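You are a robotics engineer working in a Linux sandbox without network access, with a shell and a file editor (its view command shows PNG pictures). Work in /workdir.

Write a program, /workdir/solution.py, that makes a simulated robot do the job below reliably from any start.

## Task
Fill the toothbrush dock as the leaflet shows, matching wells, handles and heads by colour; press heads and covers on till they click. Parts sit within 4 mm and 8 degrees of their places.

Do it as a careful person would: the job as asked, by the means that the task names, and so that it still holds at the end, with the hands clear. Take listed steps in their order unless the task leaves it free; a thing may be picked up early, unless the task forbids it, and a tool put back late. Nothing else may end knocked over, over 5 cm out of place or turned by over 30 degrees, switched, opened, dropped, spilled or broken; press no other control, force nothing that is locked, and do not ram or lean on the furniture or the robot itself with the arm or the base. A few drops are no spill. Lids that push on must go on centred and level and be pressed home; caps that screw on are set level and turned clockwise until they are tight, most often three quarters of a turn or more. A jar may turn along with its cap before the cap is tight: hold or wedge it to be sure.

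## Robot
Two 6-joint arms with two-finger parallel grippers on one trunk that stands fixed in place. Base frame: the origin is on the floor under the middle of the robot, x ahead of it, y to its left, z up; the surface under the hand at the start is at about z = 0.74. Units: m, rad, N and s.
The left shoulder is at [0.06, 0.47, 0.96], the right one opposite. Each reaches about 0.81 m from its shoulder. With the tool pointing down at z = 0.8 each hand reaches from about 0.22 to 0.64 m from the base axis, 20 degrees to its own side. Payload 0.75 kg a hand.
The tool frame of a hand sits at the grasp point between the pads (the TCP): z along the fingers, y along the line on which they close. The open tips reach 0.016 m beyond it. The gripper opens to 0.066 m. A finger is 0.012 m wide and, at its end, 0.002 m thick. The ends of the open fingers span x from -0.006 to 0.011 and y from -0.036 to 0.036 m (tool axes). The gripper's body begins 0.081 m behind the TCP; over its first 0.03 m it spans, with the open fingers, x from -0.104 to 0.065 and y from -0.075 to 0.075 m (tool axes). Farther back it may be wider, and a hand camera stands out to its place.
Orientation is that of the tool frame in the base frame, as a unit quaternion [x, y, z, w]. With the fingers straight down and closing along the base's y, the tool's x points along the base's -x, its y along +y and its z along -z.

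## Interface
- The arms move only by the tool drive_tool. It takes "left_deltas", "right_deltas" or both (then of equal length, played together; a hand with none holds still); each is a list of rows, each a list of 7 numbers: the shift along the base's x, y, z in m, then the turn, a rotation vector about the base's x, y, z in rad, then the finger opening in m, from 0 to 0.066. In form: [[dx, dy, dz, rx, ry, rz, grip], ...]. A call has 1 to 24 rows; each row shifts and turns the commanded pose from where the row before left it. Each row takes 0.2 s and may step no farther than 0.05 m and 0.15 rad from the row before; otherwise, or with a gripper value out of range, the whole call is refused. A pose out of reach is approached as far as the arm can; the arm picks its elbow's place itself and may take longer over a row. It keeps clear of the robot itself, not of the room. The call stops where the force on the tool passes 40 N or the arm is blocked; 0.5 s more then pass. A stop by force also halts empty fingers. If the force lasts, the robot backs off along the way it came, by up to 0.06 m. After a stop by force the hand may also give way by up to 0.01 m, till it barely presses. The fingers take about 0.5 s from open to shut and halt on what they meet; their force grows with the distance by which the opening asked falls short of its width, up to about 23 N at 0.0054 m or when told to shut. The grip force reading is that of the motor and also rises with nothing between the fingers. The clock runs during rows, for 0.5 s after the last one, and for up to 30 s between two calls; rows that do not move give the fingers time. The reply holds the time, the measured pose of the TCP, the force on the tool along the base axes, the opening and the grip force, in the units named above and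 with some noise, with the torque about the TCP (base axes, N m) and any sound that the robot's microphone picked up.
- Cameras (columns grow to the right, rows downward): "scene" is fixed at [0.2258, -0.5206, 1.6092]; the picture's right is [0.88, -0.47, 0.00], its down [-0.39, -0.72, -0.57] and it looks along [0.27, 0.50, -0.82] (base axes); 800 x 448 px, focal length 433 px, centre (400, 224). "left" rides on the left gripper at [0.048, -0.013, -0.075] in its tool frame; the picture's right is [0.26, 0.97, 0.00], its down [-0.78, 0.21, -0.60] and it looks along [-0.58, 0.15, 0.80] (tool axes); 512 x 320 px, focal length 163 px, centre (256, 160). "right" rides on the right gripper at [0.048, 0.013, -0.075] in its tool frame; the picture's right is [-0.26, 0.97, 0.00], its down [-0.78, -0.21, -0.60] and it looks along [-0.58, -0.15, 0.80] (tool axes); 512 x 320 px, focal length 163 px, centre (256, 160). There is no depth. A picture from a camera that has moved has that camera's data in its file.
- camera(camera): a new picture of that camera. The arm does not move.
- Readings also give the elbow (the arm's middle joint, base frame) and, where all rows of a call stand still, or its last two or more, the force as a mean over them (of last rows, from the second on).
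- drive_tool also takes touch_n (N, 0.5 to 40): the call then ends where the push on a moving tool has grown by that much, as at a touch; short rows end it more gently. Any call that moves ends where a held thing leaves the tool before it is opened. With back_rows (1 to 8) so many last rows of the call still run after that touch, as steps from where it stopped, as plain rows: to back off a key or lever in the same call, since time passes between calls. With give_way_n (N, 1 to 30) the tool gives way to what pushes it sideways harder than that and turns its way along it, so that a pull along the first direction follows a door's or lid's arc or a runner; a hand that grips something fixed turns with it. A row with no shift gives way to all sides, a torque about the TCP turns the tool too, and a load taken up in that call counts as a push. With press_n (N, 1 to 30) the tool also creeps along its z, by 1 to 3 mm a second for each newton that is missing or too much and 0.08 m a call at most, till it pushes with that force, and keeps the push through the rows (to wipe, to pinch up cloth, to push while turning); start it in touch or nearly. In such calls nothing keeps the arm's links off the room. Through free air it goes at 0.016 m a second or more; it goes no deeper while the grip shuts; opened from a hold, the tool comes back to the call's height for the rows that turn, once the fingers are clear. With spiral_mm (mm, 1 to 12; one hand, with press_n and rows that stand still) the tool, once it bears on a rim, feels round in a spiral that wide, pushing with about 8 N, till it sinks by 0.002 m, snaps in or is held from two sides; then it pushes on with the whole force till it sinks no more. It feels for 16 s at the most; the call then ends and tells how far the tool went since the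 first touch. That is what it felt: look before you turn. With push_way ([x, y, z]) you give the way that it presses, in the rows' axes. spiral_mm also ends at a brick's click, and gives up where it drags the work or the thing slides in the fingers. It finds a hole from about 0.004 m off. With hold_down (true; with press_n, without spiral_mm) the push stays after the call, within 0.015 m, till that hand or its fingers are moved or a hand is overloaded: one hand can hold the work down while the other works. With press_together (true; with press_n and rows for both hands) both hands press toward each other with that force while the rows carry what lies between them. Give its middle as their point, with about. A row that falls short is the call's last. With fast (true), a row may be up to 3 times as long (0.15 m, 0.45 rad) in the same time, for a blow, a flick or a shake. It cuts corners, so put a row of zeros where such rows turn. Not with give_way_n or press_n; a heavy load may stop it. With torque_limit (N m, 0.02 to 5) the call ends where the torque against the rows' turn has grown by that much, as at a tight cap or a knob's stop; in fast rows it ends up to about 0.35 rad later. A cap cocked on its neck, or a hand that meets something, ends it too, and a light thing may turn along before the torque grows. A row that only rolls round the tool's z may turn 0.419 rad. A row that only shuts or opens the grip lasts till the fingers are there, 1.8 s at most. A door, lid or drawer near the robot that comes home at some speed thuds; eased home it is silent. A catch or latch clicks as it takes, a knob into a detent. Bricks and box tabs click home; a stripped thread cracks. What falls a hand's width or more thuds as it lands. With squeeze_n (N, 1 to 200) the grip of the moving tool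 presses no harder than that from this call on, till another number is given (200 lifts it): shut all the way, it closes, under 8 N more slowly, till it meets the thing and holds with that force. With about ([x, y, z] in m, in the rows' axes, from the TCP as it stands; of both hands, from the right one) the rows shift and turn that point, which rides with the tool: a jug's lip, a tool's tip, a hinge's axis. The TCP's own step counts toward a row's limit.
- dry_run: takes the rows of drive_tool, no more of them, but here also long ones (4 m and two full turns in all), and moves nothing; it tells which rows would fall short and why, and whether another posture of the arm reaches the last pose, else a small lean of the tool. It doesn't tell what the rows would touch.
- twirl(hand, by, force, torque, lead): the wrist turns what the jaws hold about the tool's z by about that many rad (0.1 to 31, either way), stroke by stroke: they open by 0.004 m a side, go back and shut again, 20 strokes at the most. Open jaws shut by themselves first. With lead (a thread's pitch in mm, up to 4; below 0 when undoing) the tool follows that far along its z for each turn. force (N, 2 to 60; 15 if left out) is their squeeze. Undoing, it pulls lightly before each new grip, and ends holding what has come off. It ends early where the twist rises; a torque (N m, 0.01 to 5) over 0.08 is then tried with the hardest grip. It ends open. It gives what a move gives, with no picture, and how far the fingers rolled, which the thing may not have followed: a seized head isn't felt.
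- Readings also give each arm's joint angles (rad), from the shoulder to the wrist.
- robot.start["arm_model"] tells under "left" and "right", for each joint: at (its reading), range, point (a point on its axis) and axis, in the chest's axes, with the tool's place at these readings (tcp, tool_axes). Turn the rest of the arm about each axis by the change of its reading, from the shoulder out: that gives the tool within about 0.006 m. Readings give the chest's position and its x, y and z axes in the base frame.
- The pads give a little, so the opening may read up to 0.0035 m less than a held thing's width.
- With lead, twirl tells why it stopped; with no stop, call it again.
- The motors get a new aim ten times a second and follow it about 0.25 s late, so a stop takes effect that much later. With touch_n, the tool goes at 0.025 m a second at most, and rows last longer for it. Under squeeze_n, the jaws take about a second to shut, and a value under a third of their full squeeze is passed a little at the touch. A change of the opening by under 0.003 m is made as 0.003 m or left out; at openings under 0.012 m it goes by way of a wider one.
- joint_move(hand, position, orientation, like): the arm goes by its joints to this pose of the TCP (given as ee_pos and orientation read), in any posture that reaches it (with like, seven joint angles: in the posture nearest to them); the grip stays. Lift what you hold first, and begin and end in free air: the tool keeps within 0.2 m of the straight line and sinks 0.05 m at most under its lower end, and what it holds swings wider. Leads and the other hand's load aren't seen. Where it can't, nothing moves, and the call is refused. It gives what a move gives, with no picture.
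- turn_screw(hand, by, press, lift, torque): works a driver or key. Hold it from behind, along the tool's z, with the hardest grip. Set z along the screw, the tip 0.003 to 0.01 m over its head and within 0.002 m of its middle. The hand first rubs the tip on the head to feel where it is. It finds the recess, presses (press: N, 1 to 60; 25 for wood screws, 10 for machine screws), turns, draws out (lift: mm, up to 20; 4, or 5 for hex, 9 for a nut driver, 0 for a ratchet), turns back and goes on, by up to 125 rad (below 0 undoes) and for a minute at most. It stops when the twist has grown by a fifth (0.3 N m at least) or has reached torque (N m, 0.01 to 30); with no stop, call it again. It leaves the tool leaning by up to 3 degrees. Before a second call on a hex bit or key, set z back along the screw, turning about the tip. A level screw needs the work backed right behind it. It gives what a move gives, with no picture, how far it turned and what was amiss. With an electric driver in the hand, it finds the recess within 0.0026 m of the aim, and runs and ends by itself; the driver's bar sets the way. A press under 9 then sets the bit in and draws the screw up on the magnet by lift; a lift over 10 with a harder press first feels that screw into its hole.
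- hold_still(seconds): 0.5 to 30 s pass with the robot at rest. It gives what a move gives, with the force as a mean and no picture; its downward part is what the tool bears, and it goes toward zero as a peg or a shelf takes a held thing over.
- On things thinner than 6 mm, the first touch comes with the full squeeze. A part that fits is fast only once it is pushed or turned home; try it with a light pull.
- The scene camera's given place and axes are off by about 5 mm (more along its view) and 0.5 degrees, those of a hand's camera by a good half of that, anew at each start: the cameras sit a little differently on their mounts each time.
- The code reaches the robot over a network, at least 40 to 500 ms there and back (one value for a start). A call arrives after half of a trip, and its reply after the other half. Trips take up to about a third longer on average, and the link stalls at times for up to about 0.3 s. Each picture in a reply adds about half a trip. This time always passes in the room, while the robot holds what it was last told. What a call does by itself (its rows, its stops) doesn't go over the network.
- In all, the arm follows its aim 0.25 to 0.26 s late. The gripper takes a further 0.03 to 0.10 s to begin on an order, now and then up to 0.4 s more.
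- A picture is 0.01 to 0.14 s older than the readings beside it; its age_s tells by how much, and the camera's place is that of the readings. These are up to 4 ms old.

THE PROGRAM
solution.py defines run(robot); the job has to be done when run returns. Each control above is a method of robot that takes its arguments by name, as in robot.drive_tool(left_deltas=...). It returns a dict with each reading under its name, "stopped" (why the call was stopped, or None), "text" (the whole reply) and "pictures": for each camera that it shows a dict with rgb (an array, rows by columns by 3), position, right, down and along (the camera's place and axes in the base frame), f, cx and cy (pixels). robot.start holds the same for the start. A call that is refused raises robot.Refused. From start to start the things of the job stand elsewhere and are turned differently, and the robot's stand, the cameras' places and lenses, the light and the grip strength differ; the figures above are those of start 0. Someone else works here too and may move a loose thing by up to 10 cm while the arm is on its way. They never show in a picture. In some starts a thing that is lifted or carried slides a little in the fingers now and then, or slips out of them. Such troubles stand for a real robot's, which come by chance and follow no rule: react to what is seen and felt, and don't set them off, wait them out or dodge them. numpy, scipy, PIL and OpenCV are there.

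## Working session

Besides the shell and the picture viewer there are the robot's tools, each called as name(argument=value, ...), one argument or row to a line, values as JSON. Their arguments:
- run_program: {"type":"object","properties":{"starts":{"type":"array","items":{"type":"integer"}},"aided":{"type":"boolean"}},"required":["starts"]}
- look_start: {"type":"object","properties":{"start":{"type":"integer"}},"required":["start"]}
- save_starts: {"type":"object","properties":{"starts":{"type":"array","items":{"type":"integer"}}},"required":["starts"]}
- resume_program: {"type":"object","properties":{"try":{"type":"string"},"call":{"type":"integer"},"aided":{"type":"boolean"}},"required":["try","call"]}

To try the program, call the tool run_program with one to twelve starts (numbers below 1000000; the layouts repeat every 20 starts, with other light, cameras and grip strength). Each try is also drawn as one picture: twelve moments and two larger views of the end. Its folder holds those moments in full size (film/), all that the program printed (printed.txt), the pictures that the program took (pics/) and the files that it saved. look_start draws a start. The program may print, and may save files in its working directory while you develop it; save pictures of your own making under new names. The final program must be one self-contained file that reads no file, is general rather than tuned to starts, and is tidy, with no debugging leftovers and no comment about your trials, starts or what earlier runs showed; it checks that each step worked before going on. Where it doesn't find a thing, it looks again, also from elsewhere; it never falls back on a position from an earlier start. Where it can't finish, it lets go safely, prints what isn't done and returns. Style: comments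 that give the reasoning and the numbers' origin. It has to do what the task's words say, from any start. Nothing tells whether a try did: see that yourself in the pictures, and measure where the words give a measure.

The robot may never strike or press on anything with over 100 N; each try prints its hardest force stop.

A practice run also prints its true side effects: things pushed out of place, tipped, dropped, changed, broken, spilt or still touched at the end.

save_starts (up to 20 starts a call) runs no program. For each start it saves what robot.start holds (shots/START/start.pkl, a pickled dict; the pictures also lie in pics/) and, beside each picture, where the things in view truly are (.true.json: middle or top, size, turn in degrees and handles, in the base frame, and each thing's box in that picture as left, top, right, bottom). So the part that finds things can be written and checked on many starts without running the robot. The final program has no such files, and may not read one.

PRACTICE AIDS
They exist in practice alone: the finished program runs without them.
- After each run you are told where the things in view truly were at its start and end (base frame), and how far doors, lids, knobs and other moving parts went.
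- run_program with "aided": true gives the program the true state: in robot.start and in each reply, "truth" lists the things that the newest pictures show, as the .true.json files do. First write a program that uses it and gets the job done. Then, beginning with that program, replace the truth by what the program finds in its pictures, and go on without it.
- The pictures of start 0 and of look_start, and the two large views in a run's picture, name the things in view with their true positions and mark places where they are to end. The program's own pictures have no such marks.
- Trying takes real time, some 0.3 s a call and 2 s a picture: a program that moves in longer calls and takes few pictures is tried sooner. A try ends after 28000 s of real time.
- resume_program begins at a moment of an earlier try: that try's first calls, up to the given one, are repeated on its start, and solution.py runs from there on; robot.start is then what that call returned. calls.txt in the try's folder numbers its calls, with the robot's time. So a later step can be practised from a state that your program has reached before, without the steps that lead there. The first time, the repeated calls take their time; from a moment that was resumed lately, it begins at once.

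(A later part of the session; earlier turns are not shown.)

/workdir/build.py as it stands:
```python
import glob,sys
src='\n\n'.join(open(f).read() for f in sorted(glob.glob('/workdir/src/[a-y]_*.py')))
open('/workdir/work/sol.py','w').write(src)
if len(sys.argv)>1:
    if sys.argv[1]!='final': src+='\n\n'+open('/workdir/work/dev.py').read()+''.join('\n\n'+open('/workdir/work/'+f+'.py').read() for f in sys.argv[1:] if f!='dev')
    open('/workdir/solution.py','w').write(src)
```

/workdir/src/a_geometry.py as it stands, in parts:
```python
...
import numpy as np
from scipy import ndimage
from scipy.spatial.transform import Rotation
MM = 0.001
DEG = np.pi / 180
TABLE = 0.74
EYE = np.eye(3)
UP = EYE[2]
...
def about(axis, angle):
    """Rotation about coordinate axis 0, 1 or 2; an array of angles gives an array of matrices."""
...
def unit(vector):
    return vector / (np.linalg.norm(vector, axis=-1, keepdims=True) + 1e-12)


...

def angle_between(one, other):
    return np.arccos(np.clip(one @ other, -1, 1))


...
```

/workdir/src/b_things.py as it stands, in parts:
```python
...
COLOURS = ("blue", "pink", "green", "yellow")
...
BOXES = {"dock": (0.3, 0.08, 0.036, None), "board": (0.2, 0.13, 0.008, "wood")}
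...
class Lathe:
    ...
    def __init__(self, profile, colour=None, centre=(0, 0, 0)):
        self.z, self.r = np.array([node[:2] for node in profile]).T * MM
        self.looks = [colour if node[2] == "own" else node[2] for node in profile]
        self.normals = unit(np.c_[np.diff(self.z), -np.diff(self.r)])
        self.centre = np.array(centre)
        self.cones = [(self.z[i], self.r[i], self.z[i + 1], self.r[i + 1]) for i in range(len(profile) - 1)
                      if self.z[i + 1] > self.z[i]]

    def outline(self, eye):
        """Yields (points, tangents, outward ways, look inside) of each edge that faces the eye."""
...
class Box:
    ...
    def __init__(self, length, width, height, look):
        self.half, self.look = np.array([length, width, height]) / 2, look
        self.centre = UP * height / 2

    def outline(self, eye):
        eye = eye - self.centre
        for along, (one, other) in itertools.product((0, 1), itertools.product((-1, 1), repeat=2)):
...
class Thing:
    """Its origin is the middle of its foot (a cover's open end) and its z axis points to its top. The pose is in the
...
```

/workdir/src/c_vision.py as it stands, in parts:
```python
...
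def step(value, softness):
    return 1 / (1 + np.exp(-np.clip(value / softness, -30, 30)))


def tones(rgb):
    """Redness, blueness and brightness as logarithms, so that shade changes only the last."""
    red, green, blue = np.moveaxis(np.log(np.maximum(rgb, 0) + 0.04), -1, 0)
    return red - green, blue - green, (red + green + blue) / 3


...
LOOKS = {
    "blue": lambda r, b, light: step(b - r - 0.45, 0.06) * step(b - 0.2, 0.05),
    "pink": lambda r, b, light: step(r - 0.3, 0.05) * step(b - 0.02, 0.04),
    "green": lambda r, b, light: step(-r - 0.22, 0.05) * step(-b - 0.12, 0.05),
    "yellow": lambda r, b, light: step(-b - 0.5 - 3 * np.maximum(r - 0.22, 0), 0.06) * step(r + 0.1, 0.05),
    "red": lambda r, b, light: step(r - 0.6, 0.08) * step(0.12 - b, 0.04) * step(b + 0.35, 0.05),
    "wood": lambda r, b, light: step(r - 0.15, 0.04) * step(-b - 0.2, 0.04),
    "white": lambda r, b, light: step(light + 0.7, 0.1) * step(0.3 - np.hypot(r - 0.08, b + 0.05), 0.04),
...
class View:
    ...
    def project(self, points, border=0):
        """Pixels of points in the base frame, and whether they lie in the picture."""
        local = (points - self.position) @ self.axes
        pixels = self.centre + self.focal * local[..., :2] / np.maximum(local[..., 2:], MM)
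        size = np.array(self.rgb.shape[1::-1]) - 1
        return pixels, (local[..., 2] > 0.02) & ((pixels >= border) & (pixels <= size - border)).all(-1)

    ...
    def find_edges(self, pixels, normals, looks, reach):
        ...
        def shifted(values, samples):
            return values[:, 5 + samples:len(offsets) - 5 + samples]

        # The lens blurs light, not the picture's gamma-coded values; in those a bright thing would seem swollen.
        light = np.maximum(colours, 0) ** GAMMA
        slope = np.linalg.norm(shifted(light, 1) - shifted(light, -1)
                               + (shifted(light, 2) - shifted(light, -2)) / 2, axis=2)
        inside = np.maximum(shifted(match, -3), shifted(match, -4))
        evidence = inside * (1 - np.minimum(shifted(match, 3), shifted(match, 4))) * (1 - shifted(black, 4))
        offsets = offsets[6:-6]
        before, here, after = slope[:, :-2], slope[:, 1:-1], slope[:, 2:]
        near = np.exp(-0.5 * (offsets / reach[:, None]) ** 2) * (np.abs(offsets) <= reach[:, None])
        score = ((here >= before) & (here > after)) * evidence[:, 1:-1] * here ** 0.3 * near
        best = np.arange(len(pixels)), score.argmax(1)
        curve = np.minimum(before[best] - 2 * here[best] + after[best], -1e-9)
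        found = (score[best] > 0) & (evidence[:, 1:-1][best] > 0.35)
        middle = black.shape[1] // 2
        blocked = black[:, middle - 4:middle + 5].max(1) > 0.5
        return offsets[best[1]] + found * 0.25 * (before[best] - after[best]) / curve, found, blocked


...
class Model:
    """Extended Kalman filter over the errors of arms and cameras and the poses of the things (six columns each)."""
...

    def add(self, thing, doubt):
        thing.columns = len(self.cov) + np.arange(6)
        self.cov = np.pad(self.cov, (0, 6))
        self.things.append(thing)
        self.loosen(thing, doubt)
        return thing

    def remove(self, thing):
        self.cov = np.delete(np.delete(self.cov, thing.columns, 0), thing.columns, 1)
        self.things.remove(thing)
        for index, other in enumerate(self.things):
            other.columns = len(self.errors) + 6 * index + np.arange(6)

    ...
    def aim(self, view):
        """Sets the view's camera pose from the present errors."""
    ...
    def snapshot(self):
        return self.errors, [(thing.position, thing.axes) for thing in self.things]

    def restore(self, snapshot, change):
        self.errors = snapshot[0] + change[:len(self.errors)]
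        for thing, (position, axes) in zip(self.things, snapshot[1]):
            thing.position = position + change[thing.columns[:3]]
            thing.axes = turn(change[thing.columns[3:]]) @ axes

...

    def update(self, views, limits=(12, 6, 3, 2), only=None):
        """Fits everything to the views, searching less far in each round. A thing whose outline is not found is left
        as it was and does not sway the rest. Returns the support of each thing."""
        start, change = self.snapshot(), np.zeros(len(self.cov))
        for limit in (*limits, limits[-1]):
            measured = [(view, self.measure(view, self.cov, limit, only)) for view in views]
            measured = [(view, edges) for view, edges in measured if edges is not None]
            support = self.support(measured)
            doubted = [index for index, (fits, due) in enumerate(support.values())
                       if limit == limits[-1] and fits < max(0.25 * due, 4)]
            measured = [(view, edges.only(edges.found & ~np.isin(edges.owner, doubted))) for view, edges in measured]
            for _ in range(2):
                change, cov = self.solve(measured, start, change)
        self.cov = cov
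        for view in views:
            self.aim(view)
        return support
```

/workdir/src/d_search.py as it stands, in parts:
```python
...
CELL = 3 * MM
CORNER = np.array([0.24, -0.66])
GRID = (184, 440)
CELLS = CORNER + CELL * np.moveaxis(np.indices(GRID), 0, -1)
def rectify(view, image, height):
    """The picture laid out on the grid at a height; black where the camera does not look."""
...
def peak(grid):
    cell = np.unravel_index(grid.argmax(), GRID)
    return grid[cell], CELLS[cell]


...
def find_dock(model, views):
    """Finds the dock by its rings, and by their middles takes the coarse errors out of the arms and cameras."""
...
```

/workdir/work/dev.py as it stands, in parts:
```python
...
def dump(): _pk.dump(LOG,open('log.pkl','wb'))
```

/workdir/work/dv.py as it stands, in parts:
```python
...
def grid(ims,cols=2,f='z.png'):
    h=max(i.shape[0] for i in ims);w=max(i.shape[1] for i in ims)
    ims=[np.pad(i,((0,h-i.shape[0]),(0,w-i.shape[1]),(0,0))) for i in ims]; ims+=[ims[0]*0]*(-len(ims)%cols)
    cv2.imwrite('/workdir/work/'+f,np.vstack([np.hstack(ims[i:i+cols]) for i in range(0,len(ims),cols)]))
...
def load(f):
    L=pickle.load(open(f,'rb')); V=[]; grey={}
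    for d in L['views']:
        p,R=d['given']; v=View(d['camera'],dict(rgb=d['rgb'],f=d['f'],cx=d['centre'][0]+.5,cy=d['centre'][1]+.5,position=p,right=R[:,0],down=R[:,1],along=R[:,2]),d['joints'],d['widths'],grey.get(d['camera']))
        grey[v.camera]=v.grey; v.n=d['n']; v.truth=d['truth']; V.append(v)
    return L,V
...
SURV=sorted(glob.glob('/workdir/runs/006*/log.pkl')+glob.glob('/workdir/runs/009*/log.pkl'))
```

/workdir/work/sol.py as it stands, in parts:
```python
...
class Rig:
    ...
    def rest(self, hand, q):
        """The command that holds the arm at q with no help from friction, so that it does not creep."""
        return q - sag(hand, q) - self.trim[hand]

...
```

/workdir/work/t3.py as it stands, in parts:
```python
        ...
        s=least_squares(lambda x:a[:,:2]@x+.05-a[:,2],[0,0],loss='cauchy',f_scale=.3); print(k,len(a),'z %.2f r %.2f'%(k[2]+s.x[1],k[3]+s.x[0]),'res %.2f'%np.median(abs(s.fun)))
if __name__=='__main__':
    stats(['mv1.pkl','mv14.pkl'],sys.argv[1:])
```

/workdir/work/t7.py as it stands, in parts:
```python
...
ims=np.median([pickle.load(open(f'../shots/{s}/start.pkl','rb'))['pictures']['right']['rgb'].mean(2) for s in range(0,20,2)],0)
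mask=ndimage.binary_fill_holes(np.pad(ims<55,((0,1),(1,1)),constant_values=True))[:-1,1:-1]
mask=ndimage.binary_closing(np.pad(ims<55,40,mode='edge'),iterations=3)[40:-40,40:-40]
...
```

View /workdir/start0/pics/000_scene.png

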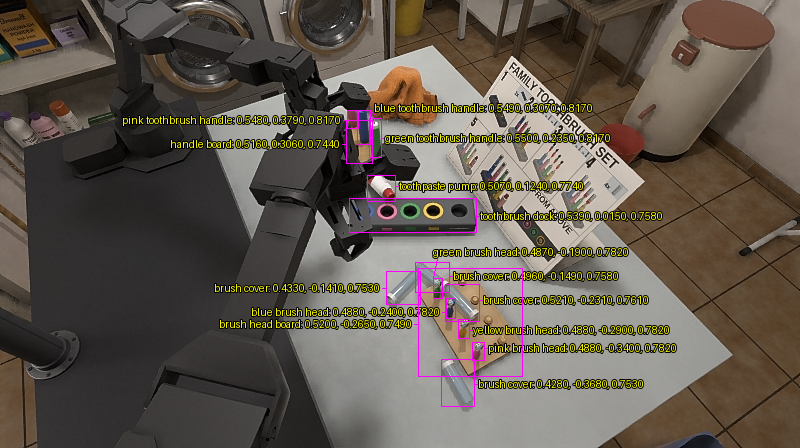

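```bash
cd /workdir && cat work/show.py; python3 work/show.py | head -70; ls work runs; cat work/t10.py
```

```text
import json,sys
for s in range(20):
    th={}
    seen=[]
    for c in ['scene','left','right']:
        for t in json.load(open(f'shots/{s}/pics/000_{c}.true.json'))['things']:
            key=(t['name'],tuple(t['centre']))
            if key not in th: th[key]=t
    print('== start',s)
    for k in sorted(th):
        t=th[k]
        print('  ',t['name'].ljust(26),t['centre'],t['size'],'yaw',t['yaw'],'tilt',t['tilt'],t['foot_top_z'], {a:b for a,b in t.items() if a not in('name','centre','size','yaw','tilt','foot_top_z','box')} or '')
== start 0
   blue brush head            [0.488, -0.24, 0.782] [0.015, 0.015, 0.068] yaw -90.0 tilt 0 [0.748, 0.816] 
   blue toothbrush handle     [0.549, 0.307, 0.817] [0.028, 0.028, 0.139] yaw -89.0 tilt 0 [0.748, 0.887] 
   brush cover                [0.428, -0.368, 0.753] [0.026, 0.026, 0.084] yaw 179.0 tilt 90 [0.739, 0.766] 
   brush cover                [0.433, -0.141, 0.753] [0.026, 0.026, 0.084] yaw 20.0 tilt 90 [0.74, 0.766] 
   brush cover                [0.496, -0.149, 0.758] [0.026, 0.026, 0.084] yaw 162.0 tilt 98 [0.737, 0.779] 
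   brush cover                [0.521, -0.231, 0.761] [0.026, 0.026, 0.084] yaw -171.0 tilt 90 [0.743, 0.779] 
   brush head board           [0.52, -0.265, 0.749] [0.2, 0.13, 0.019] yaw -90.0 tilt 0 [0.74, 0.759] 
   green brush head           [0.487, -0.19, 0.782] [0.015, 0.015, 0.068] yaw -90.0 tilt 0 [0.748, 0.816] 
   green toothbrush handle    [0.55, 0.235, 0.817] [0.028, 0.028, 0.139] yaw -89.0 tilt 0 [0.748, 0.887] 
   handle board               [0.516, 0.306, 0.744] [0.2, 0.13, 0.008] yaw -89.0 tilt 0 [0.74, 0.748] 
   pink brush head            [0.488, -0.34, 0.782] [0.015, 0.015, 0.068] yaw -90.0 tilt 0 [0.748, 0.816] 
   pink toothbrush handle     [0.548, 0.379, 0.817] [0.028, 0.028, 0.139] yaw -89.0 tilt 0 [0.748, 0.887] 
   toothbrush dock            [0.539, 0.015, 0.758] [0.3, 0.08, 0.036] yaw -27.0 tilt 0 [0.74, 0.776] 
   toothpaste pump            [0.507, 0.124, 0.774] [0.034, 0.034, 0.126] yaw 88.0 tilt 73 [0.739, 0.809] 
   yellow brush head          [0.488, -0.29, 0.782] [0.015, 0.015, 0.068] yaw -90.0 tilt 0 [0.748, 0.816] 
   yellow toothbrush handle   [0.484, 0.27, 0.817] [0.028, 0.028, 0.139] yaw -89.0 tilt 0 [0.748, 0.887] 
== start 1
   blue brush head            [0.487, -0.241, 0.782] [0.015, 0.015, 0.068] yaw -87.0 tilt 0 [0.748, 0.816] 
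   blue toothbrush handle     [0.551, 0.297, 0.817] [0.028, 0.028, 0.139] yaw -86.0 tilt 0 [0.748, 0.887] 
   brush cover                [0.341, -0.228, 0.753] [0.026, 0.026, 0.084] yaw -156.0 tilt 90 [0.736, 0.77] 
   brush cover                [0.411, -0.33, 0.753] [0.026, 0.026, 0.084] yaw -154.0 tilt 90 [0.735, 0.771] 
   brush cover                [0.446, -0.452, 0.753] [0.026, 0.026, 0.084] yaw -121.0 tilt 90 [0.737, 0.768] 
   brush cover                [0.557, -0.421, 0.753] [0.026, 0.026, 0.084] yaw 71.0 tilt 90 [0.738, 0.768] 
   brush head board           [0.52, -0.265, 0.749] [0.2, 0.13, 0.019] yaw -87.0 tilt 0 [0.74, 0.759] 
   green brush head           [0.485, -0.191, 0.782] [0.015, 0.015, 0.068] yaw -87.0 tilt 0 [0.748, 0.816] 
   green toothbrush handle    [0.556, 0.225, 0.817] [0.028, 0.028, 0.139] yaw -86.0 tilt 0 [0.748, 0.887] 
   handle board               [0.518, 0.294, 0.744] [0.2, 0.13, 0.008] yaw -86.0 tilt 0 [0.74, 0.748] 
   pink brush head            [0.492, -0.341, 0.782] [0.015, 0.015, 0.068] yaw -87.0 tilt 0 [0.748, 0.816] 
   pink toothbrush handle     [0.546, 0.368, 0.817] [0.028, 0.028, 0.139] yaw -86.0 tilt 0 [0.748, 0.887] 
   toothbrush dock            [0.514, 0.008, 0.758] [0.3, 0.08, 0.036] yaw 37.0 tilt 0 [0.74, 0.776] 
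   toothpaste pump            [0.489, 0.349, 0.811] [0.034, 0.034, 0.126] yaw -50.0 tilt 0 [0.748, 0.874] 
   yellow brush head          [0.49, -0.291, 0.782] [0.015, 0.015, 0.068] yaw -87.0 tilt 0 [0.748, 0.816] 
   yellow toothbrush handle   [0.488, 0.256, 0.817] [0.028, 0.028, 0.139] yaw -86.0 tilt 0 [0.748, 0.887] 
== start 2
   blue brush head            [0.5, -0.182, 0.782] [0.015, 0.015, 0.068] yaw -84.0 tilt 0 [0.748, 0.816] 
   blue toothbrush handle     [0.555, 0.37, 0.817] [0.028, 0.028, 0.139] yaw -93.0 tilt 0 [0.748, 0.887] 
   brush cover                [0.428, -0.238, 0.753] [0.026, 0.026, 0.084] yaw -167.0 tilt 90 [0.739, 0.767] 
   brush cover                [0.43, -0.161, 0.753] [0.026, 0.026, 0.084] yaw -145.0 tilt 90 [0.735, 0.771] 
   brush cover                [0.47, -0.346, 0.753] [0.026, 0.026, 0.084] yaw 96.0 tilt 90 [0.74, 0.766] 
   brush cover                [0.531, -0.38, 0.753] [0.026, 0.026, 0.084] yaw 49.0 tilt 90 [0.737, 0.768] 
   brush head board           [0.535, -0.203, 0.749] [0.2, 0.13, 0.019] yaw -84.0 tilt 0 [0.74, 0.759] 
   green brush head           [0.495, -0.132, 0.782] [0.015, 0.015, 0.068] yaw -84.0 tilt 0 [0.748, 0.816] 
   green toothbrush handle    [0.552, 0.298, 0.817] [0.028, 0.028, 0.139] yaw -93.0 tilt 0 [0.748, 0.887] 
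   handle board               [0.522, 0.372, 0.744] [0.2, 0.13, 0.008] yaw -93.0 tilt 0 [0.74, 0.748] 
   pink brush head            [0.511, -0.281, 0.782] [0.015, 0.015, 0.068] yaw -84.0 tilt 0 [0.748, 0.816] 
   pink toothbrush handle     [0.559, 0.442, 0.817] [0.028, 0.028, 0.139] yaw -93.0 tilt 0 [0.748, 0.887] 
   toothbrush dock            [0.491, 0.146, 0.758] [0.3, 0.08, 0.036] yaw -169.0 tilt 0 [0.74, 0.776] 
   toothpaste pump            [0.49, 0.428, 0.811] [0.034, 0.034, 0.126] yaw -116.0 tilt 0 [0.748, 0.874] 
   yellow brush head          [0.506, -0.232, 0.782] [0.015, 0.015, 0.068] yaw -84.0 tilt 0 [0.748, 0.816] 
   yellow toothbrush handle   [0.488, 0.337, 0.817] [0.028, 0.028, 0.139] yaw -93.0 tilt 0 [0.748, 0.887] 
== start 3
   blue brush head            [0.538, -0.14, 0.782] [0.015, 0.015, 0.068] yaw -90.0 tilt 0 [0.748, 0.816] 
   blue toothbrush handle     [0.618, 0.415, 0.817] [0.028, 0.028, 0.139] yaw -88.0 tilt 0 [0.748, 0.887] 
   brush cover                [0.477, -0.068, 0.753] [0.026, 0.026, 0.084] yaw 82.0 tilt 90 [0.74, 0.766] 
   brush cover                [0.513, -0.301, 0.753] [0.026, 0.026, 0.084] yaw 28.0 tilt 90 [0.74, 0.766] 
   brush cover                [0.571, -0.304, 0.753] [0.026, 0.026, 0.084] yaw 30.0 tilt 90 [0.74, 0.766] 
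   brush cover                [0.607, -0.04, 0.752] [0.026, 0.026, 0.084] yaw 93.0 tilt 90 [0.734, 0.77] 
   brush head board           [0.57, -0.165, 0.749] [0.2, 0.13, 0.019] yaw -90.0 tilt 0 [0.74, 0.759] 
   green brush head           [0.538, -0.09, 0.782] [0.015, 0.015, 0.068] yaw -90.0 tilt 0 [0.748, 0.816] 
   green toothbrush handle    [0.621, 0.343, 0.817] [0.028, 0.028, 0.139] yaw -88.0 tilt 0 [0.748, 0.887] 
   handle board               [0.585, 0.413, 0.744] [0.2, 0.13, 0.008] yaw -88.0 tilt 0 [0.74, 0.748] 
   pink brush head            [0.538, -0.24, 0.782] [0.015, 0.015, 0.068] yaw -90.0 tilt 0 [0.748, 0.816] 
   pink toothbrush handle     [0.615, 0.487, 0.817] [0.028, 0.028, 0.139] yaw -88.0 tilt 0 [0.748, 0.887] 
   toothbrush dock            [0.589, 0.123, 0.758] [0.3, 0.08, 0.036] yaw -86.0 tilt 0 [0.74, 0.776] 
   toothpaste pump            [0.523, 0.428, 0.811] [0.034, 0.034, 0.126] yaw 90.0 tilt 0 [0.748, 0.874] 
   yellow brush head          [0.538, -0.19, 0.782] [0.015, 0.015, 0.068] yaw -90.0 tilt 0 [0.748, 0.816] 
   yellow toothbrush handle   [0.554, 0.376, 0.817] [0.028, 0.028, 0.139] yaw -88.0 tilt 0 [0.748, 0.887] 
== start 4
   blue brush head            [0.488, -0.19, 0.782] [0.015, 0.015, 0.068] yaw -90.0 tilt 0 [0.748, 0.816] 
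runs:
002_start0
003_start0
004_start1
004_start2
005_start1
005_start14
006_start0
006_start3
007_start1
008_start1
009_start22
009_start24
009_start25
009_start26
009_start27
009_start28

work:
__pycache__
a1.py
a2.py
a3.py
a4.py
dev.py
dv.py
fing.pkl
fing.py
fit0.py
fit1.py
fit2.py
fit3.py
kin.py
m0.png
m1.png
m2.png
m3.png
m4.png
mont.py
mv1.pkl
mv14.pkl
p_servo.py
p_survey.py
s_cover.png
s_handle.png
s_head.png
s_pump.png
show.py
sol.py
t1.py
t10.py
t11.py
t2.py
t3.py
t4.py
t5.py
t6.py
t7.py
t8.py
t9.py
v0.py
z.png
z2.png
from dv import *
ims=[]
for f in SURV:
    L,V=load(f); m=Model(); t0=time.time(); d=find_dock(m,V); t1=time.time()
    s=m.update(V,limits=(10,6,3,2)); T=[t for t in L['truth'].values() if t['name']=='toothbrush dock'][0]
    print(f[14:-8],d.colour,(d.position[:2]-T['centre'][:2])*1e3,round(np.degrees(np.arctan2(d.axes[1,0],d.axes[0,0]))-T['yaw'],1),s[d],'%.1f %.1f'%(t1-t0,time.time()-t1),[v.grey.round().astype(int).tolist() for v in(V[0],V[1],V[10])])
    W=[(rectify(v,v.image,.753),rectify(v,1-LOOKS['black'](*tones(v.image)).astype(np.float32),.753)/np.linalg.norm(np.dstack([CELLS,np.full(GRID,.753)])-v.position,axis=2)**2) for v in V]
    im=sum(a*w[...,None] for a,w in W)/(sum(w for a,w in W)[...,None]+1e-3); r,b,l=tones(im)
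    ims.append(np.hstack([np.clip(im[...,::-1]*200,0,255),np.repeat(np.clip(128+(b-r)*600,0,255)[:,:220,None],3,2)]).astype(np.uint8))
grid([cv2.resize(i,None,fx=1.25,fy=1.25) for i in ims],2)Traceback (most recent call last):
  File "/workdir/work/show.py", line 12, in <module>
    print('  ',t['name'].ljust(26),t['centre'],t['size'],'yaw',t['yaw'],'tilt',t['tilt'],t['foot_top_z'], {a:b for a,b in t.items() if a not in('name','centre','size','yaw','tilt','foot_top_z','box')} or '')
    ~~~~~^^^^^^^^^^^^^^^^^^^^^^^^^^^^^^^^^^^^^^^^^^^^^^^^^^^^^^^^^^^^^^^^^^^^^^^^^^^^^^^^^^^^^^^^^^^^^^^^^^^^^^^^^^^^^^^^^^^^^^^^^^^^^^^^^^^^^^^^^^^^^^^^^^^^^^^^^^^^^^^^^^^^^^^^^^^^^^^^^^^^^^^^^^^^^^^^^^^^^^
BrokenPipeError: [Errno 32] Broken pipe
```

```bash
cd /workdir/work && cat > t12.py <<'E'
from dv import *
L,V=load(SURV[0])
grid([np.ascontiguousarray(V[i].rgb[:,:,::-1]) for i in (3,5,8,12,14,17)],2)
E
python3 t12.py; cat ../runs/009_start22/calls.txt | head -8 | cut -c1-300
```

```text
1 2.0 s joint_move
2 4.2 s joint_move
3 4.4 s camera
4 7.0 s drive_tool
5 7.2 s camera
6 12.2 s drive_tool
7 12.3 s camera
8 14.9 s drive_tool
```

View /workdir/work/z.png

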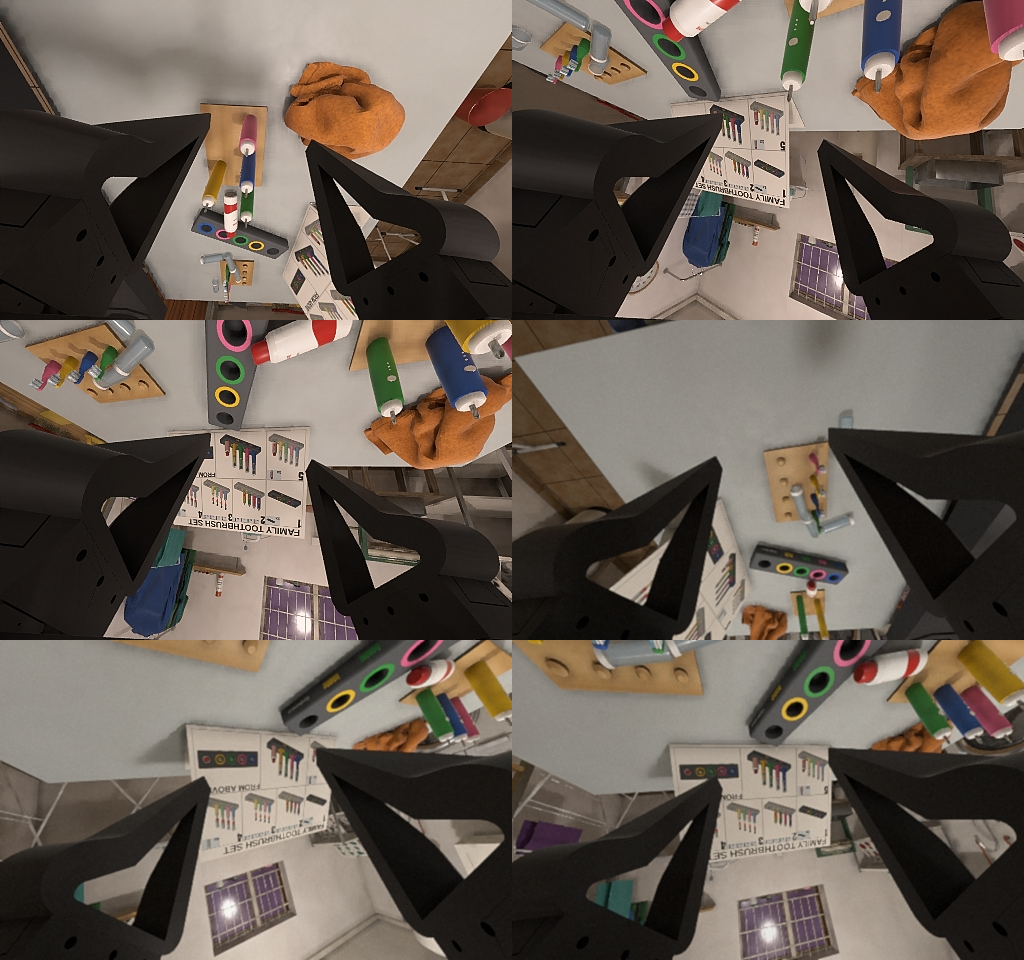

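View /workdir/work/s_cover.png

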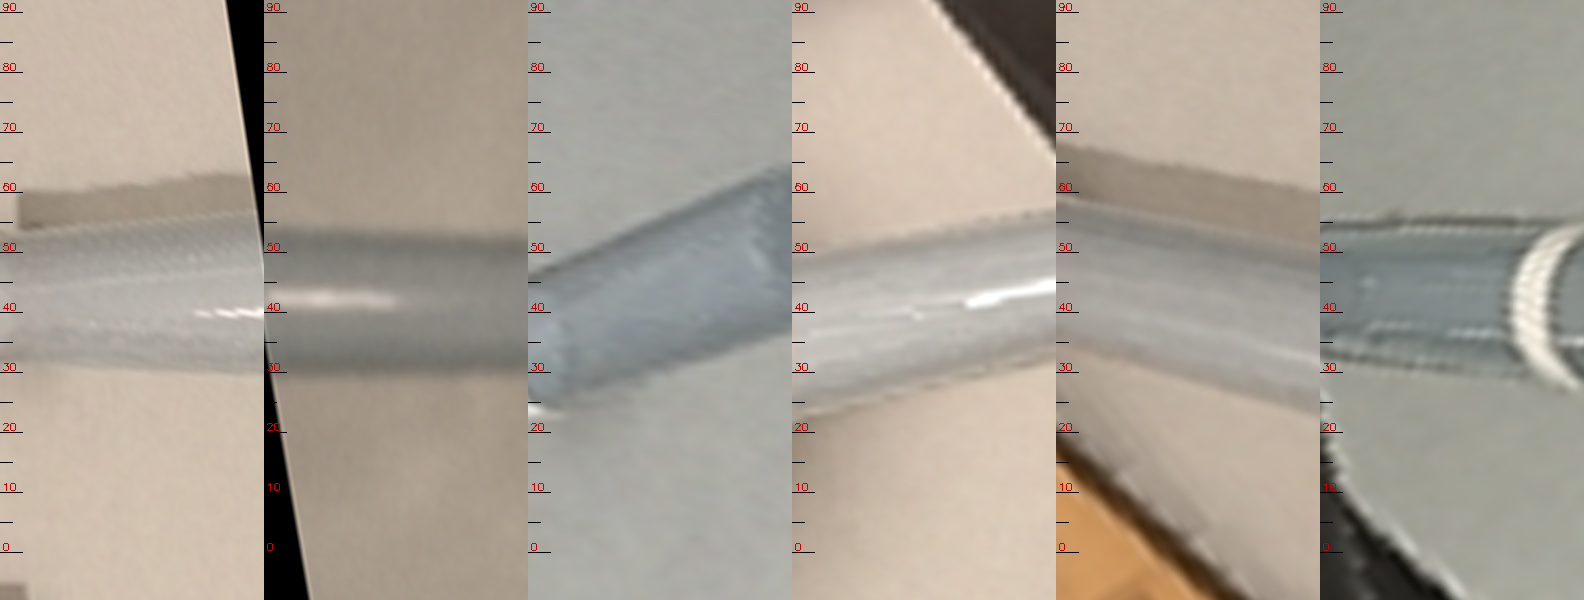

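```bash
cd /workdir && python3 work/show.py | grep -E "==|cover|pump|dock" | sed -E 's/\[0.026, 0.026, 0.084\]//; s/\[0.034, 0.034, 0.126\]//; s/\[0.3, 0.08, 0.036\]//; s/brush cover +/c/; s/toothpaste pump +/P/; s/toothbrush dock +/D/; s/\[0.7[0-9]*, 0.[78][0-9]*\] *$//; s/0\././g; s/, /,/g; s/ +/ /g; s/yaw /y/; s/tilt /t/' | tr -d '\n' | sed 's/== start/\n/g'
```

```text
 0 c[.428,-.368,.753] y179.0 t90  c[.433,-.141,.753] y2.0 t90  c[.496,-.149,.758] y162.0 t98  c[.521,-.231,.761] y-171.0 t90  D[.539,.015,.758] y-27.0 t0  P[.507,.124,.774] y88.0 t73 
 1 c[.341,-.228,.753] y-156.0 t90  c[.411,-.33,.753] y-154.0 t90  c[.446,-.452,.753] y-121.0 t90  c[.557,-.421,.753] y71.0 t90  D[.514,.008,.758] y37.0 t0  P[.489,.349,.811] y-5.0 t0 
 2 c[.428,-.238,.753] y-167.0 t90  c[.43,-.161,.753] y-145.0 t90  c[.47,-.346,.753] y96.0 t90  c[.531,-.38,.753] y49.0 t90  D[.491,.146,.758] y-169.0 t0  P[.49,.428,.811] y-116.0 t0 
 3 c[.477,-.068,.753] y82.0 t90  c[.513,-.301,.753] y28.0 t90  c[.571,-.304,.753] y3.0 t90  c[.607,-.04,.752] y93.0 t90  D[.589,.123,.758] y-86.0 t0  P[.523,.428,.811] y9.0 t0 
 4 c[.475,-.358,.753] y-96.0 t90  c[.524,-.053,.753] y-94.0 t90  c[.529,-.345,.757] y-156.0 t84  c[.552,-.24,.79] y-9.0 t0  D[.513,.063,.758] y-157.0 t0  P[.575,.516,.757] y-11.0 t90 
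 5 c[.476,-.336,.758] y99.0 t97  c[.531,-.423,.753] y2.0 t90  c[.537,-.08,.753] y-118.0 t90  c[.574,-.395,.757] y-15.0 t84  D[.572,.071,.758] y163.0 t0  P[.478,.264,.803] y147.0 t0 
 6 c[.426,-.333,.753] y105.0 t90  c[.467,-.33,.758] y-141.0 t99  c[.527,-.332,.759] y-87.0 t82  c[.528,-.221,.76] y8.0 t90  D[.547,.049,.758] y-141.0 t0  P[.455,.536,.757] y-179.0 t90 
 7 c[.384,-.36,.753] y-135.0 t90  c[.513,-.363,.753] y-34.0 t90  c[.57,-.268,.761] y61.0 t90  c[.591,-.4,.753] y116.0 t90  D[.518,.088,.758] y126.0 t0  P[.376,.435,.757] y-94.0 t90 
 8 c[.378,-.215,.753] y18.0 t90  c[.4,-.306,.753] y157.0 t90  c[.542,-.378,.757] y-27.0 t84  c[.602,-.38,.756] y-101.0 t96  D[.581,.009,.758] y-92.0 t0  P[.441,.111,.757] y-8.0 t90 
 9 c[.424,-.159,.757] y112.0 t84  c[.445,-.12,.759] y127.0 t100  c[.468,-.345,.753] y-74.0 t90  c[.557,-.386,.753] y133.0 t90  D[.607,.056,.758] y-75.0 t0  P[.462,.267,.811] y-4.0 t0 
 10 c[.468,-.323,.753] y-147.0 t90  c[.55,-.141,.753] y-86.0 t90  c[.597,-.333,.79] y-85.0 t0  c[.624,-.441,.757] y-19.0 t96  D[.541,-.078,.758] y9.0 t0  P[.522,.45,.757] y4.0 t90 
 11 c[.357,-.279,.753] y16.0 t90  c[.422,-.164,.757] y-118.0 t84  c[.573,-.202,.76] y-174.0 t90  c[.574,-.339,.757] y-4.0 t97  D[.528,.075,.758] y-111.0 t0  P[.432,.464,.803] y-48.0 t0 
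 12 c[.385,-.086,.753] y132.0 t90  c[.392,-.318,.753] y-117.0 t90  c[.543,-.404,.753] y6.0 t90  c[.557,-.157,.79] y-83.0 t0  D[.493,.067,.758] y37.0 t0  P[.439,.413,.803] y-127.0 t0 
 13 c[.534,-.35,.753] y-148.0 t90  c[.581,-.354,.753] y-141.0 t90  c[.599,-.093,.753] y173.0 t90  c[.628,-.242,.761] y5.0 t90  D[.584,.091,.758] y-15.0 t0  P[.481,.262,.803] y-17.0 t0 
 14 c[.346,-.164,.753] y153.0 t90  c[.393,-.08,.753] y124.0 t90  c[.554,-.23,.79] y-99.0 t0  c[.562,-.18,.79] y-99.0 t0  D[.494,.015,.758] y-35.0 t0  P[.51,.413,.811] y113.0 t0 
 15 c[.429,-.327,.753] y82.0 t90  c[.429,-.155,.753] y107.0 t90  c[.552,-.14,.79] y-9.0 t0  c[.578,-.293,.76] y132.0 t90  D[.514,.087,.758] y145.0 t0  P[.431,.325,.803] y164.0 t0 
 16 c[.456,-.086,.752] y7.0 t90  c[.52,-.298,.761] y144.0 t90  c[.596,-.061,.753] y3.0 t90  c[.597,-.421,.753] y-45.0 t90  D[.544,.048,.758] y33.0 t0  P[.464,.236,.803] y4.0 t0 
 17 c[.384,-.097,.753] y12.0 t90  c[.405,-.159,.753] y137.0 t90  c[.526,-.298,.761] y-17.0 t90  c[.679,-.39,.753] y146.0 t90  D[.537,.025,.758] y-169.0 t0  P[.465,.382,.811] y31.0 t0 
 18 c[.424,-.317,.753] y146.0 t90  c[.483,-.353,.753] y37.0 t90  c[.557,-.332,.757] y-12.0 t97  c[.575,-.226,.76] y7.0 t89  D[.514,.084,.758] y16.0 t0  P[.428,.425,.803] y102.0 t0 
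 19 c[.439,-.243,.758] y-12.0 t83  c[.489,-.422,.753] y166.0 t90  c[.58,-.227,.76] y166.0 t90  c[.671,-.469,.753] y154.0 t90  D[.51,.003,.758] y-149.0 t0  P[.487,.393,.803] y165.0 t0 
```

```bash
cd /workdir && python3 - <<'E'
import re
b=open('src/b_things.py').read()
b=b.replace('''        self.cones = [(self.z[i], self.r[i], self.z[i + 1], self.r[i + 1]) for i in range(len(profile) - 1)
                      if self.z[i + 1] > self.z[i]]
''','''        self.cones = [(self.z[i], self.r[i], self.z[i + 1], self.r[i + 1]) for i in range(len(profile) - 1)
                      if self.z[i + 1] > self.z[i]]
        self.corners = np.concatenate([self.CIRCLE[::2] * r + UP * z for z, r in zip(self.z, self.r)])
''')
b=b.replace('''        self.centre = UP * height / 2

''','''        self.centre = UP * height / 2
        self.corners = self.centre + self.half * list(itertools.product((-1, 1), repeat=3))

''')
open('src/b_things.py','w').write(b)
c=open('src/c_vision.py').read()
c=c.replace('''"wood": lambda r, b, light: step(r - 0.15, 0.04) * step(-b - 0.2, 0.04),''','''"wood": lambda r, b, light: step(r - 0.12, 0.04) * step(0.5 - r, 0.04) * step(-b - 0.2, 0.04),''')
c=c.replace('''        evidence = inside * (1 - np.minimum(shifted(match, 3), shifted(match, 4))) * (1 - shifted(black, 4))
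''','''        evidence = inside * (1 - np.minimum(shifted(match, 3), shifted(match, 4)))
        # A clear cover takes on the colour of what lies behind it, but is always bluer than that.
        blue = shades[1] - shades[0]
        bluer = step(shifted(blue, -4) - shifted(blue, 4) - 0.05, 0.015) * step(0.5 - np.abs(shifted(blue, -4)), 0.05)
        evidence = np.where((looks == "clear")[:, None], bluer, evidence) * (1 - shifted(black, 4))
''')
c=c.replace('''    def add(self, thing, doubt):
        thing.columns = len(self.cov) + np.arange(6)
''','''    def add(self, thing, doubt):
        thing.columns, thing.doubt = len(self.cov) + np.arange(6), doubt
''')
c=c.replace('''    def update(self, views, limits=(12, 6, 3, 2), only=None):
        """Fits everything to the views, searching less far in each round. A thing whose outline is not found is left
        as it was and does not sway the rest. Returns the support of each thing."""
        start, change = self.snapshot(), np.zeros(len(self.cov))
''','''    def update(self, views, limits=(12, 6, 3, 2), only=None, prior=None):
        """Fits everything to the views, searching less far in each round. A thing whose outline is not found is left
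        as it was and does not sway the rest. Returns the support of each thing. Views that were used already must not
        count twice: `prior` then gives the errors and their covariance from before them."""
        start, change = self.snapshot(), np.zeros(len(self.cov))
        if prior:
            change[:len(self.errors)] = self.errors - prior[0]
            start = prior[0], start[1]
            self.cov = linalg.block_diag(prior[1], *(np.diag(np.square(thing.doubt)) for thing in self.things))
''')
open('src/c_vision.py','w').write(c)
a=open('src/a_geometry.py').read()
a=a.replace('from scipy import ndimage','from scipy import linalg, ndimage')
a=a.replace('''def angle_between(''','''def frame_along(axis):
    """Some axes whose z is this one."""
    return about(2, np.arctan2(axis[1], axis[0])) @ about(1, np.arccos(np.clip(axis[2], -1, 1)))


def angle_between(''')
open('src/a_geometry.py','w').write(a)
E
cat >> src/d_search.py <<'E'


# Heights at which the table is sliced, up to the top of a covered brush in the dock.
SLICE = 6 * MM
LEVELS = TABLE + SLICE * np.arange(0.5, 30)
# What each part shows along its axis: (look, heights in mm).
MARKS = {"handle": [("own", (8, 24, 40, 56, 72, 88, 104))], "head": [("own", (3, 9, 15, 21, 27, 33))],
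         "cover": [("clear", (12, 22, 32, 42, 52, 62, 70, 78))], "pump": [("red", (25, 33, 110, 120)), ("white", (60, 80))]}
PART_DOUBT = np.r_[[5 * MM] * 3, 0.08, 0.08, 0.08]


def silhouette(view, thing):
    mask = np.zeros(view.rgb.shape[:2], np.uint8)
    pixels, seen = view.project(thing.position + thing.solid.corners @ thing.axes.T, border=-2000)
    if seen.all():
        cv2.fillConvexPoly(mask, cv2.convexHull(pixels.round().astype(np.int32)), 1)
    return mask


class Search:
    """Finds things in a set of views. A point in space belongs to a thing if all the views that show it see the thing's
    look there. Pixels of the robot and of things already known have no vote; near pixels count for more."""

    def __init__(self, model, views):
        self.model, self.views, self.rng = model, views, np.random.default_rng(0)
        self.shades = [tones(view.image) for view in views]
        self.weights = []
        for view, shades in zip(views, self.shades):
            model.aim(view)
            pixels = np.moveaxis(np.indices(view.rgb.shape[:2])[::-1], 0, -1)
            rays = unit(np.dstack([(pixels - view.centre) / view.focal, np.ones(view.rgb.shape[:2])]) @ view.axes.T)
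            pixel_size = (view.position[2] - TABLE) / np.maximum(-rays[..., 2], 0.2) / view.focal
            robot = cv2.dilate(LOOKS["black"](*shades), np.ones((3, 3)))
            self.weights.append(((1 - robot) * np.minimum(2 * MM / pixel_size, 1) ** 2).astype(np.float32))

    def match(self, look, view, shades):
        match = LOOKS[look](*shades)
        if look == "clear":
            boards = sum(silhouette(view, thing) for thing in self.model.things if thing.kind == "board")
            on_wood = cv2.erode(np.zeros(match.shape, np.uint8) + boards, np.ones((3, 3))) > 0
            match = np.where(on_wood, step(0.33 - np.abs(shades[1] - shades[0]), 0.04), match)
        return match

    def votes(self, look, levels=LEVELS):
        """The share of views that see this look, for each cell at each level."""
        total = np.zeros((len(levels), *GRID, 2), np.float32)
        for view, shades, weight in zip(self.views, self.shades, self.weights):
            self.model.aim(view)
            known = sum(silhouette(view, thing) for thing in self.model.things if thing.kind != "board" and not thing.hand)
            weight = weight * (cv2.dilate(np.zeros(weight.shape, np.uint8) + known, np.ones((3, 3))) == 0)
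            both = np.dstack([weight * self.match(look, view, shades), weight]).astype(np.float32)
            for layer, height in zip(total, levels):
                layer += rectify(view, both, height)
        return total[..., 0] / (total[..., 1] + 0.5)

    def confirm(self, options, doubt):
        """Fits each guess to the outlines, and keeps the one with most support if that is enough."""
        model, best = self.model, None
        errors, cov, before = model.errors, model.cov.copy(), model.snapshot()
        for thing in options:
            model.add(thing, doubt)
            fits, due = model.update(self.views, (6, 3, 2), only=[thing])[thing]
            print('   ', thing, thing.position * 1e3, thing.axes[:, 2], fits, due)
            if fits > max(0.3 * due, 15) and (best is None or fits > best[0]):
                best = fits, thing, model.snapshot(), model.cov.copy()
            model.remove(thing)
            model.restore(before, np.zeros(len(cov)))
            model.cov = cov.copy()
        if best:
            model.add(best[1], doubt)
            model.cov = best[3]
            model.restore(best[2], np.zeros(len(model.cov)))
        return best and best[1]

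    def find_boards(self):
        wood = self.votes("wood", [TABLE + BOXES["board"][2]])[0]
        offsets, guesses = CELL * np.moveaxis(np.indices((91, 91)) - 45, 0, -1), []
        for heading in np.arange(0, 180, 4) * DEG:
            beyond = (np.abs(offsets @ about(2, heading)[:2, :2]) - np.array(BOXES["board"][:2]) / 2).max(2)
            inside, border = beyond < 0, np.abs(beyond - 10 * MM) < 6 * MM
            guesses.append((cv2.filter2D(wood, -1, inside / inside.sum() - border / border.sum()), heading))
        for _ in range(2):
            free = np.ones(GRID)
            for thing in self.model.things:
                free *= thing.kind != "board" or np.linalg.norm(CELLS - thing.position[:2], axis=2) > 0.15
            (score, middle), heading = max(((peak(grid * free), heading) for grid, heading in guesses),
                                           key=lambda guess: guess[0][0])
            print('board', score)
            if score < 0.3 or not self.confirm([Thing("board", None, [*middle, TABLE], about(2, heading))],
                                               [8 * MM, 8 * MM, 0, 0, 0, 0.06]):
                return

    def find_parts(self, kind, colour, count):
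        """Lays the part's marks through the strongest votes in all directions, and confirms the best fits."""
        model, shape = self.model, Thing(kind, colour, np.zeros(3), EYE)
        blur = 0.4 * shape.radius / np.array([SLICE, CELL, CELL])
        marks = [(ndimage.gaussian_filter(self.votes(colour if look == "own" else look), blur, mode="constant"),
                  np.array(heights) * MM) for look, heights in MARKS[kind]]
        space, size = np.r_[LEVELS[0], CORNER], np.array([SLICE, CELL, CELL])

        def score(feet, ways):
            values = [ndimage.map_coordinates(grid, ((np.roll(feet[:, None] + heights[:, None] * ways[:, None], 1, 2)
                                                      - space) / size).T, order=1) for grid, heights in marks]
            lowest = np.minimum(feet[:, 2], feet[:, 2] + shape.length * ways[:, 2])
            sunk = np.maximum(TABLE + 0.8 * shape.radius * np.hypot(*ways[:, :2].T) - lowest - 3 * MM, 0)
            return np.sqrt(np.concatenate(values)).mean(0) ** 2 + 0.05 * (ways[:, 2] > 0.99) - 20 * sunk

        grid, heights = marks[0]
        for _ in range(count + 2):
            seeds = np.argwhere((grid == ndimage.maximum_filter(grid, (3, 5, 5))) & (grid > 0.25))
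            seeds = np.roll(space + size * seeds[np.argsort(-grid[tuple(seeds.T)])[:12]], -1, 1)
            if not count or not len(seeds):
                return
            ways = unit(np.vstack([UP, self.rng.normal(size=(500, 3)) * [1, 1, 0.4]]))
            feet = (seeds[:, None, None] - heights[:, None, None] * ways).reshape(-1, 3)
            ways = np.tile(ways, (len(seeds) * len(heights), 1))
            for spread in (4 * MM, 3 * MM, 2 * MM, MM, 0):
                best = np.argsort(-score(feet, ways))[:10].repeat(60)
                tops = feet[best] + shape.length * ways[best] + self.rng.normal(size=(600, 3)) * spread
                feet = feet[best] + self.rng.normal(size=(600, 3)) * spread
                ways = unit(tops - feet)
            foot, way, strength = feet[0], ways[0], score(feet[:1], ways[:1])[0]
            print(shape, 'strength %.2f' % strength, foot * 1e3, way)
            if strength < 0.25:
                return
            options = [Thing(kind, colour, foot, frame_along(way))]
            if way[2] < 0.9:
                options.append(Thing(kind, colour, foot + (heights[0] + heights[-1]) * way, frame_along(-way)))
            found = self.confirm(options, PART_DOUBT)
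            if found:
                count, foot, way = count - 1, found.position, found.axes[:, 2]
            cells = np.roll(space + size * np.moveaxis(np.indices(grid.shape), 0, -1), -1, 3) - foot
            along = np.clip(cells @ way, 0, shape.length)
            grid *= np.linalg.norm(cells - along[..., None] * way, axis=3) > shape.radius + 2 * MM
E
python3 build.py; cd work; cat > t13.py <<'E'
from dv import *
def report(m,L):
    T=list(L['truth'].values())
    for th in m.things:
        c=th.position+(th.axes[:,2]*th.length/2 if th.kind not in BOXES else 0)
        cand=[t for t in T if th.kind in t['name'].split()[-1] and (th.colour not in COLOURS or th.colour in t['name'])]
        t=min(cand,key=lambda t:np.linalg.norm(c[:2]-t['centre'][:2]))
        print('  ',str(th).ljust(14),(c-t['centre'])*1e3,'tilt %.0f/%d'%(np.degrees(np.arccos(th.axes[2,2])),t['tilt']),getattr(th,'sup',''))
def detect(f):
    L,V=load(f); m=Model(); prior=(m.errors,m.cov.copy()); t0=time.time(); d=find_dock(m,V); m.update(V,limits=(10,6,3,2))
    S=Search(m,V)
    for c in COLOURS: S.find_parts('handle',c,1)
    S.find_boards()
    m.update(V,(4,3,2),prior=prior)
    for c in COLOURS: S.find_parts('head',c,1)
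    S.find_parts('pump',None,1); S.find_parts('cover',None,4)
    s=m.update(V,(4,3,2),prior=prior)
    for t in m.things: t.sup=s[t]
    print(f,'%.1f s'%(time.time()-t0)); report(m,L); return L,V,m
if __name__=='__main__':
    for i in sys.argv[1:]:
        L,V,m=detect(SURV[int(i)]); pickle.dump(m,open('m%s.pkl'%i,'wb'))
E
python3 t13.py 0
```

```text
blue handle strength 0.54 [547.66 313.29 747.29] [-0.07 -0.11  0.99]
    blue handle [544.3  308.55 748.18] [-0. -0.  1.] 533.0 982.0
pink handle strength 0.67 [543.42 381.72 747.23] [-0.02 -0.09  1.  ]
    pink handle [543.04 380.41 748.71] [-0. -0.  1.] 648.0 811.0
green handle strength 0.73 [546.32 237.8  741.35] [-0.03 -0.04  1.  ]
    green handle [545.69 236.96 748.22] [-0. -0.  1.] 822.0 973.0
yellow handle strength 0.85 [477.85 274.84 741.04] [ 0.04 -0.09  1.  ]
    yellow handle [478.56 272.27 747.73] [ 0. -0.  1.] 818.0 968.0
board 0.625832736492157
    board [510.78 308.76 740.  ] [0. 0. 1.] 357.0 432.0
board 0.5262402296066284
    board [ 515.41 -263.87  740.  ] [0. 0. 1.] 424.0 551.0
blue head strength 0.48 [ 483.01 -240.06  745.11] [ 0.   -0.01  1.  ]
    blue head [ 482.61 -239.3   747.38] [ 0.02 -0.07  1.  ] 120.0 331.0
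pink head strength 0.73 [ 483.11 -339.15  746.42] [-0.   -0.1   0.99]
    pink head [ 483.03 -340.38  747.77] [-0. -0.  1.] 307.0 419.0
green head strength 0.73 [ 482.58 -189.48  746.54] [0.01 0.02 1.  ]
    green head [ 481.98 -189.6   749.73] [ 0.02 -0.03  1.  ] 246.0 440.0
yellow head strength 0.77 [ 483.17 -287.78  746.81] [-0.01 -0.11  0.99]
    yellow head [ 483.07 -289.54  747.6 ] [-0.   -0.04  1.  ] 177.0 328.0
pump strength 0.65 [493.94 186.74 772.28] [ 0.06 -0.98  0.21]
    pump [499.25 185.41 755.26] [ 0.03 -0.96  0.29] 450.0 525.0
    pump [508.08  45.83 795.56] [-0.1   0.97 -0.21] 134.0 428.0
cover strength 0.91 [ 507.95 -185.76  761.13] [ 0.18 -0.98 -0.04]
    cover [ 506.9  -186.14  760.97] [ 0.19 -0.98  0.01] 315.0 487.0
    cover [ 523.37 -272.61  760.1 ] [-0.19  0.98  0.03] 310.0 484.0
cover strength 0.81 [ 520.95 -274.36  779.09] [-0.16  0.99 -0.  ]
    cover [ 522.98 -275.54  764.85] [-0.19  0.98  0.06] 230.0 426.0
    cover [ 504.91 -184.19  767.83] [ 0.21 -0.98 -0.03] 219.0 418.0
cover strength 0.73 [ 522.95 -274.56  785.18] [-0.21  0.98  0.  ]
    cover [ 523.88 -275.29  768.58] [-0.22  0.97  0.06] 186.0 422.0
    cover [ 503.93 -184.35  770.1 ] [ 0.22 -0.97  0.05] 193.0 427.0
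cover strength 0.70 [ 480.33 -107.9   765.57] [ 0.23 -0.95 -0.21]
    cover [ 477.98 -104.3   753.47] [ 0.27 -0.96  0.07] 331.0 500.0
    cover [ 502.41 -192.37  756.35] [-0.27  0.96 -0.04] 356.0 508.0
/workdir/runs/006_start0/log.pkl 22.7 s
   dock           [ -5.8    0.69 -18.  ] tilt 0/0 [1331. 1600.]
   blue handle    [-5.86  0.99  0.37] tilt 0/0 [520. 847.]
   pink handle    [-6.25  0.97  0.6 ] tilt 0/0 [646. 775.]
   green handle   [-5.71  0.87  0.57] tilt 0/0 [821. 962.]
   yellow handle  [-6.61  0.72  0.27] tilt 0/0 [804. 971.]
   board          [-6.5   1.11 -4.  ] tilt nan/0 [345. 409.]
   board          [-5.87 -0.31 -9.  ] tilt 0/0 [427. 499.]
   blue head      [-5.19 -2.53 -0.04] tilt 5/0 [117. 272.]
   pink head      [-5.73 -0.9  -0.05] tilt 0/0 [295. 364.]
   green head     [-5.1  -1.22  1.09] tilt 2/0 [221. 388.]
   yellow head    [-5.71 -1.95 -0.65] tilt 3/0 [178. 329.]
   pump           [-5.99  0.6  -0.34] tilt 73/73 [457. 528.]
   cover          [-5.98  0.1   0.36] tilt 90/90 [230. 334.]
   cover          [-5.84 -0.87  0.04] tilt 89/90 [160. 238.]
   cover          [-8.12  6.72  2.18] tilt 87/90 [232. 383.]
   cover          [-5.29 -1.98 -0.99] tilt 99/98 [399. 558.]/workdir/work/t13.py:8: RuntimeWarning: invalid value encountered in arccos
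  print('  ',str(th).ljust(14),(c-t['centre'])*1e3,'tilt %.0f/%d'%(np.degrees(np.arccos(th.axes[2,2])),t['tilt']),getattr(th,'sup',''))
```

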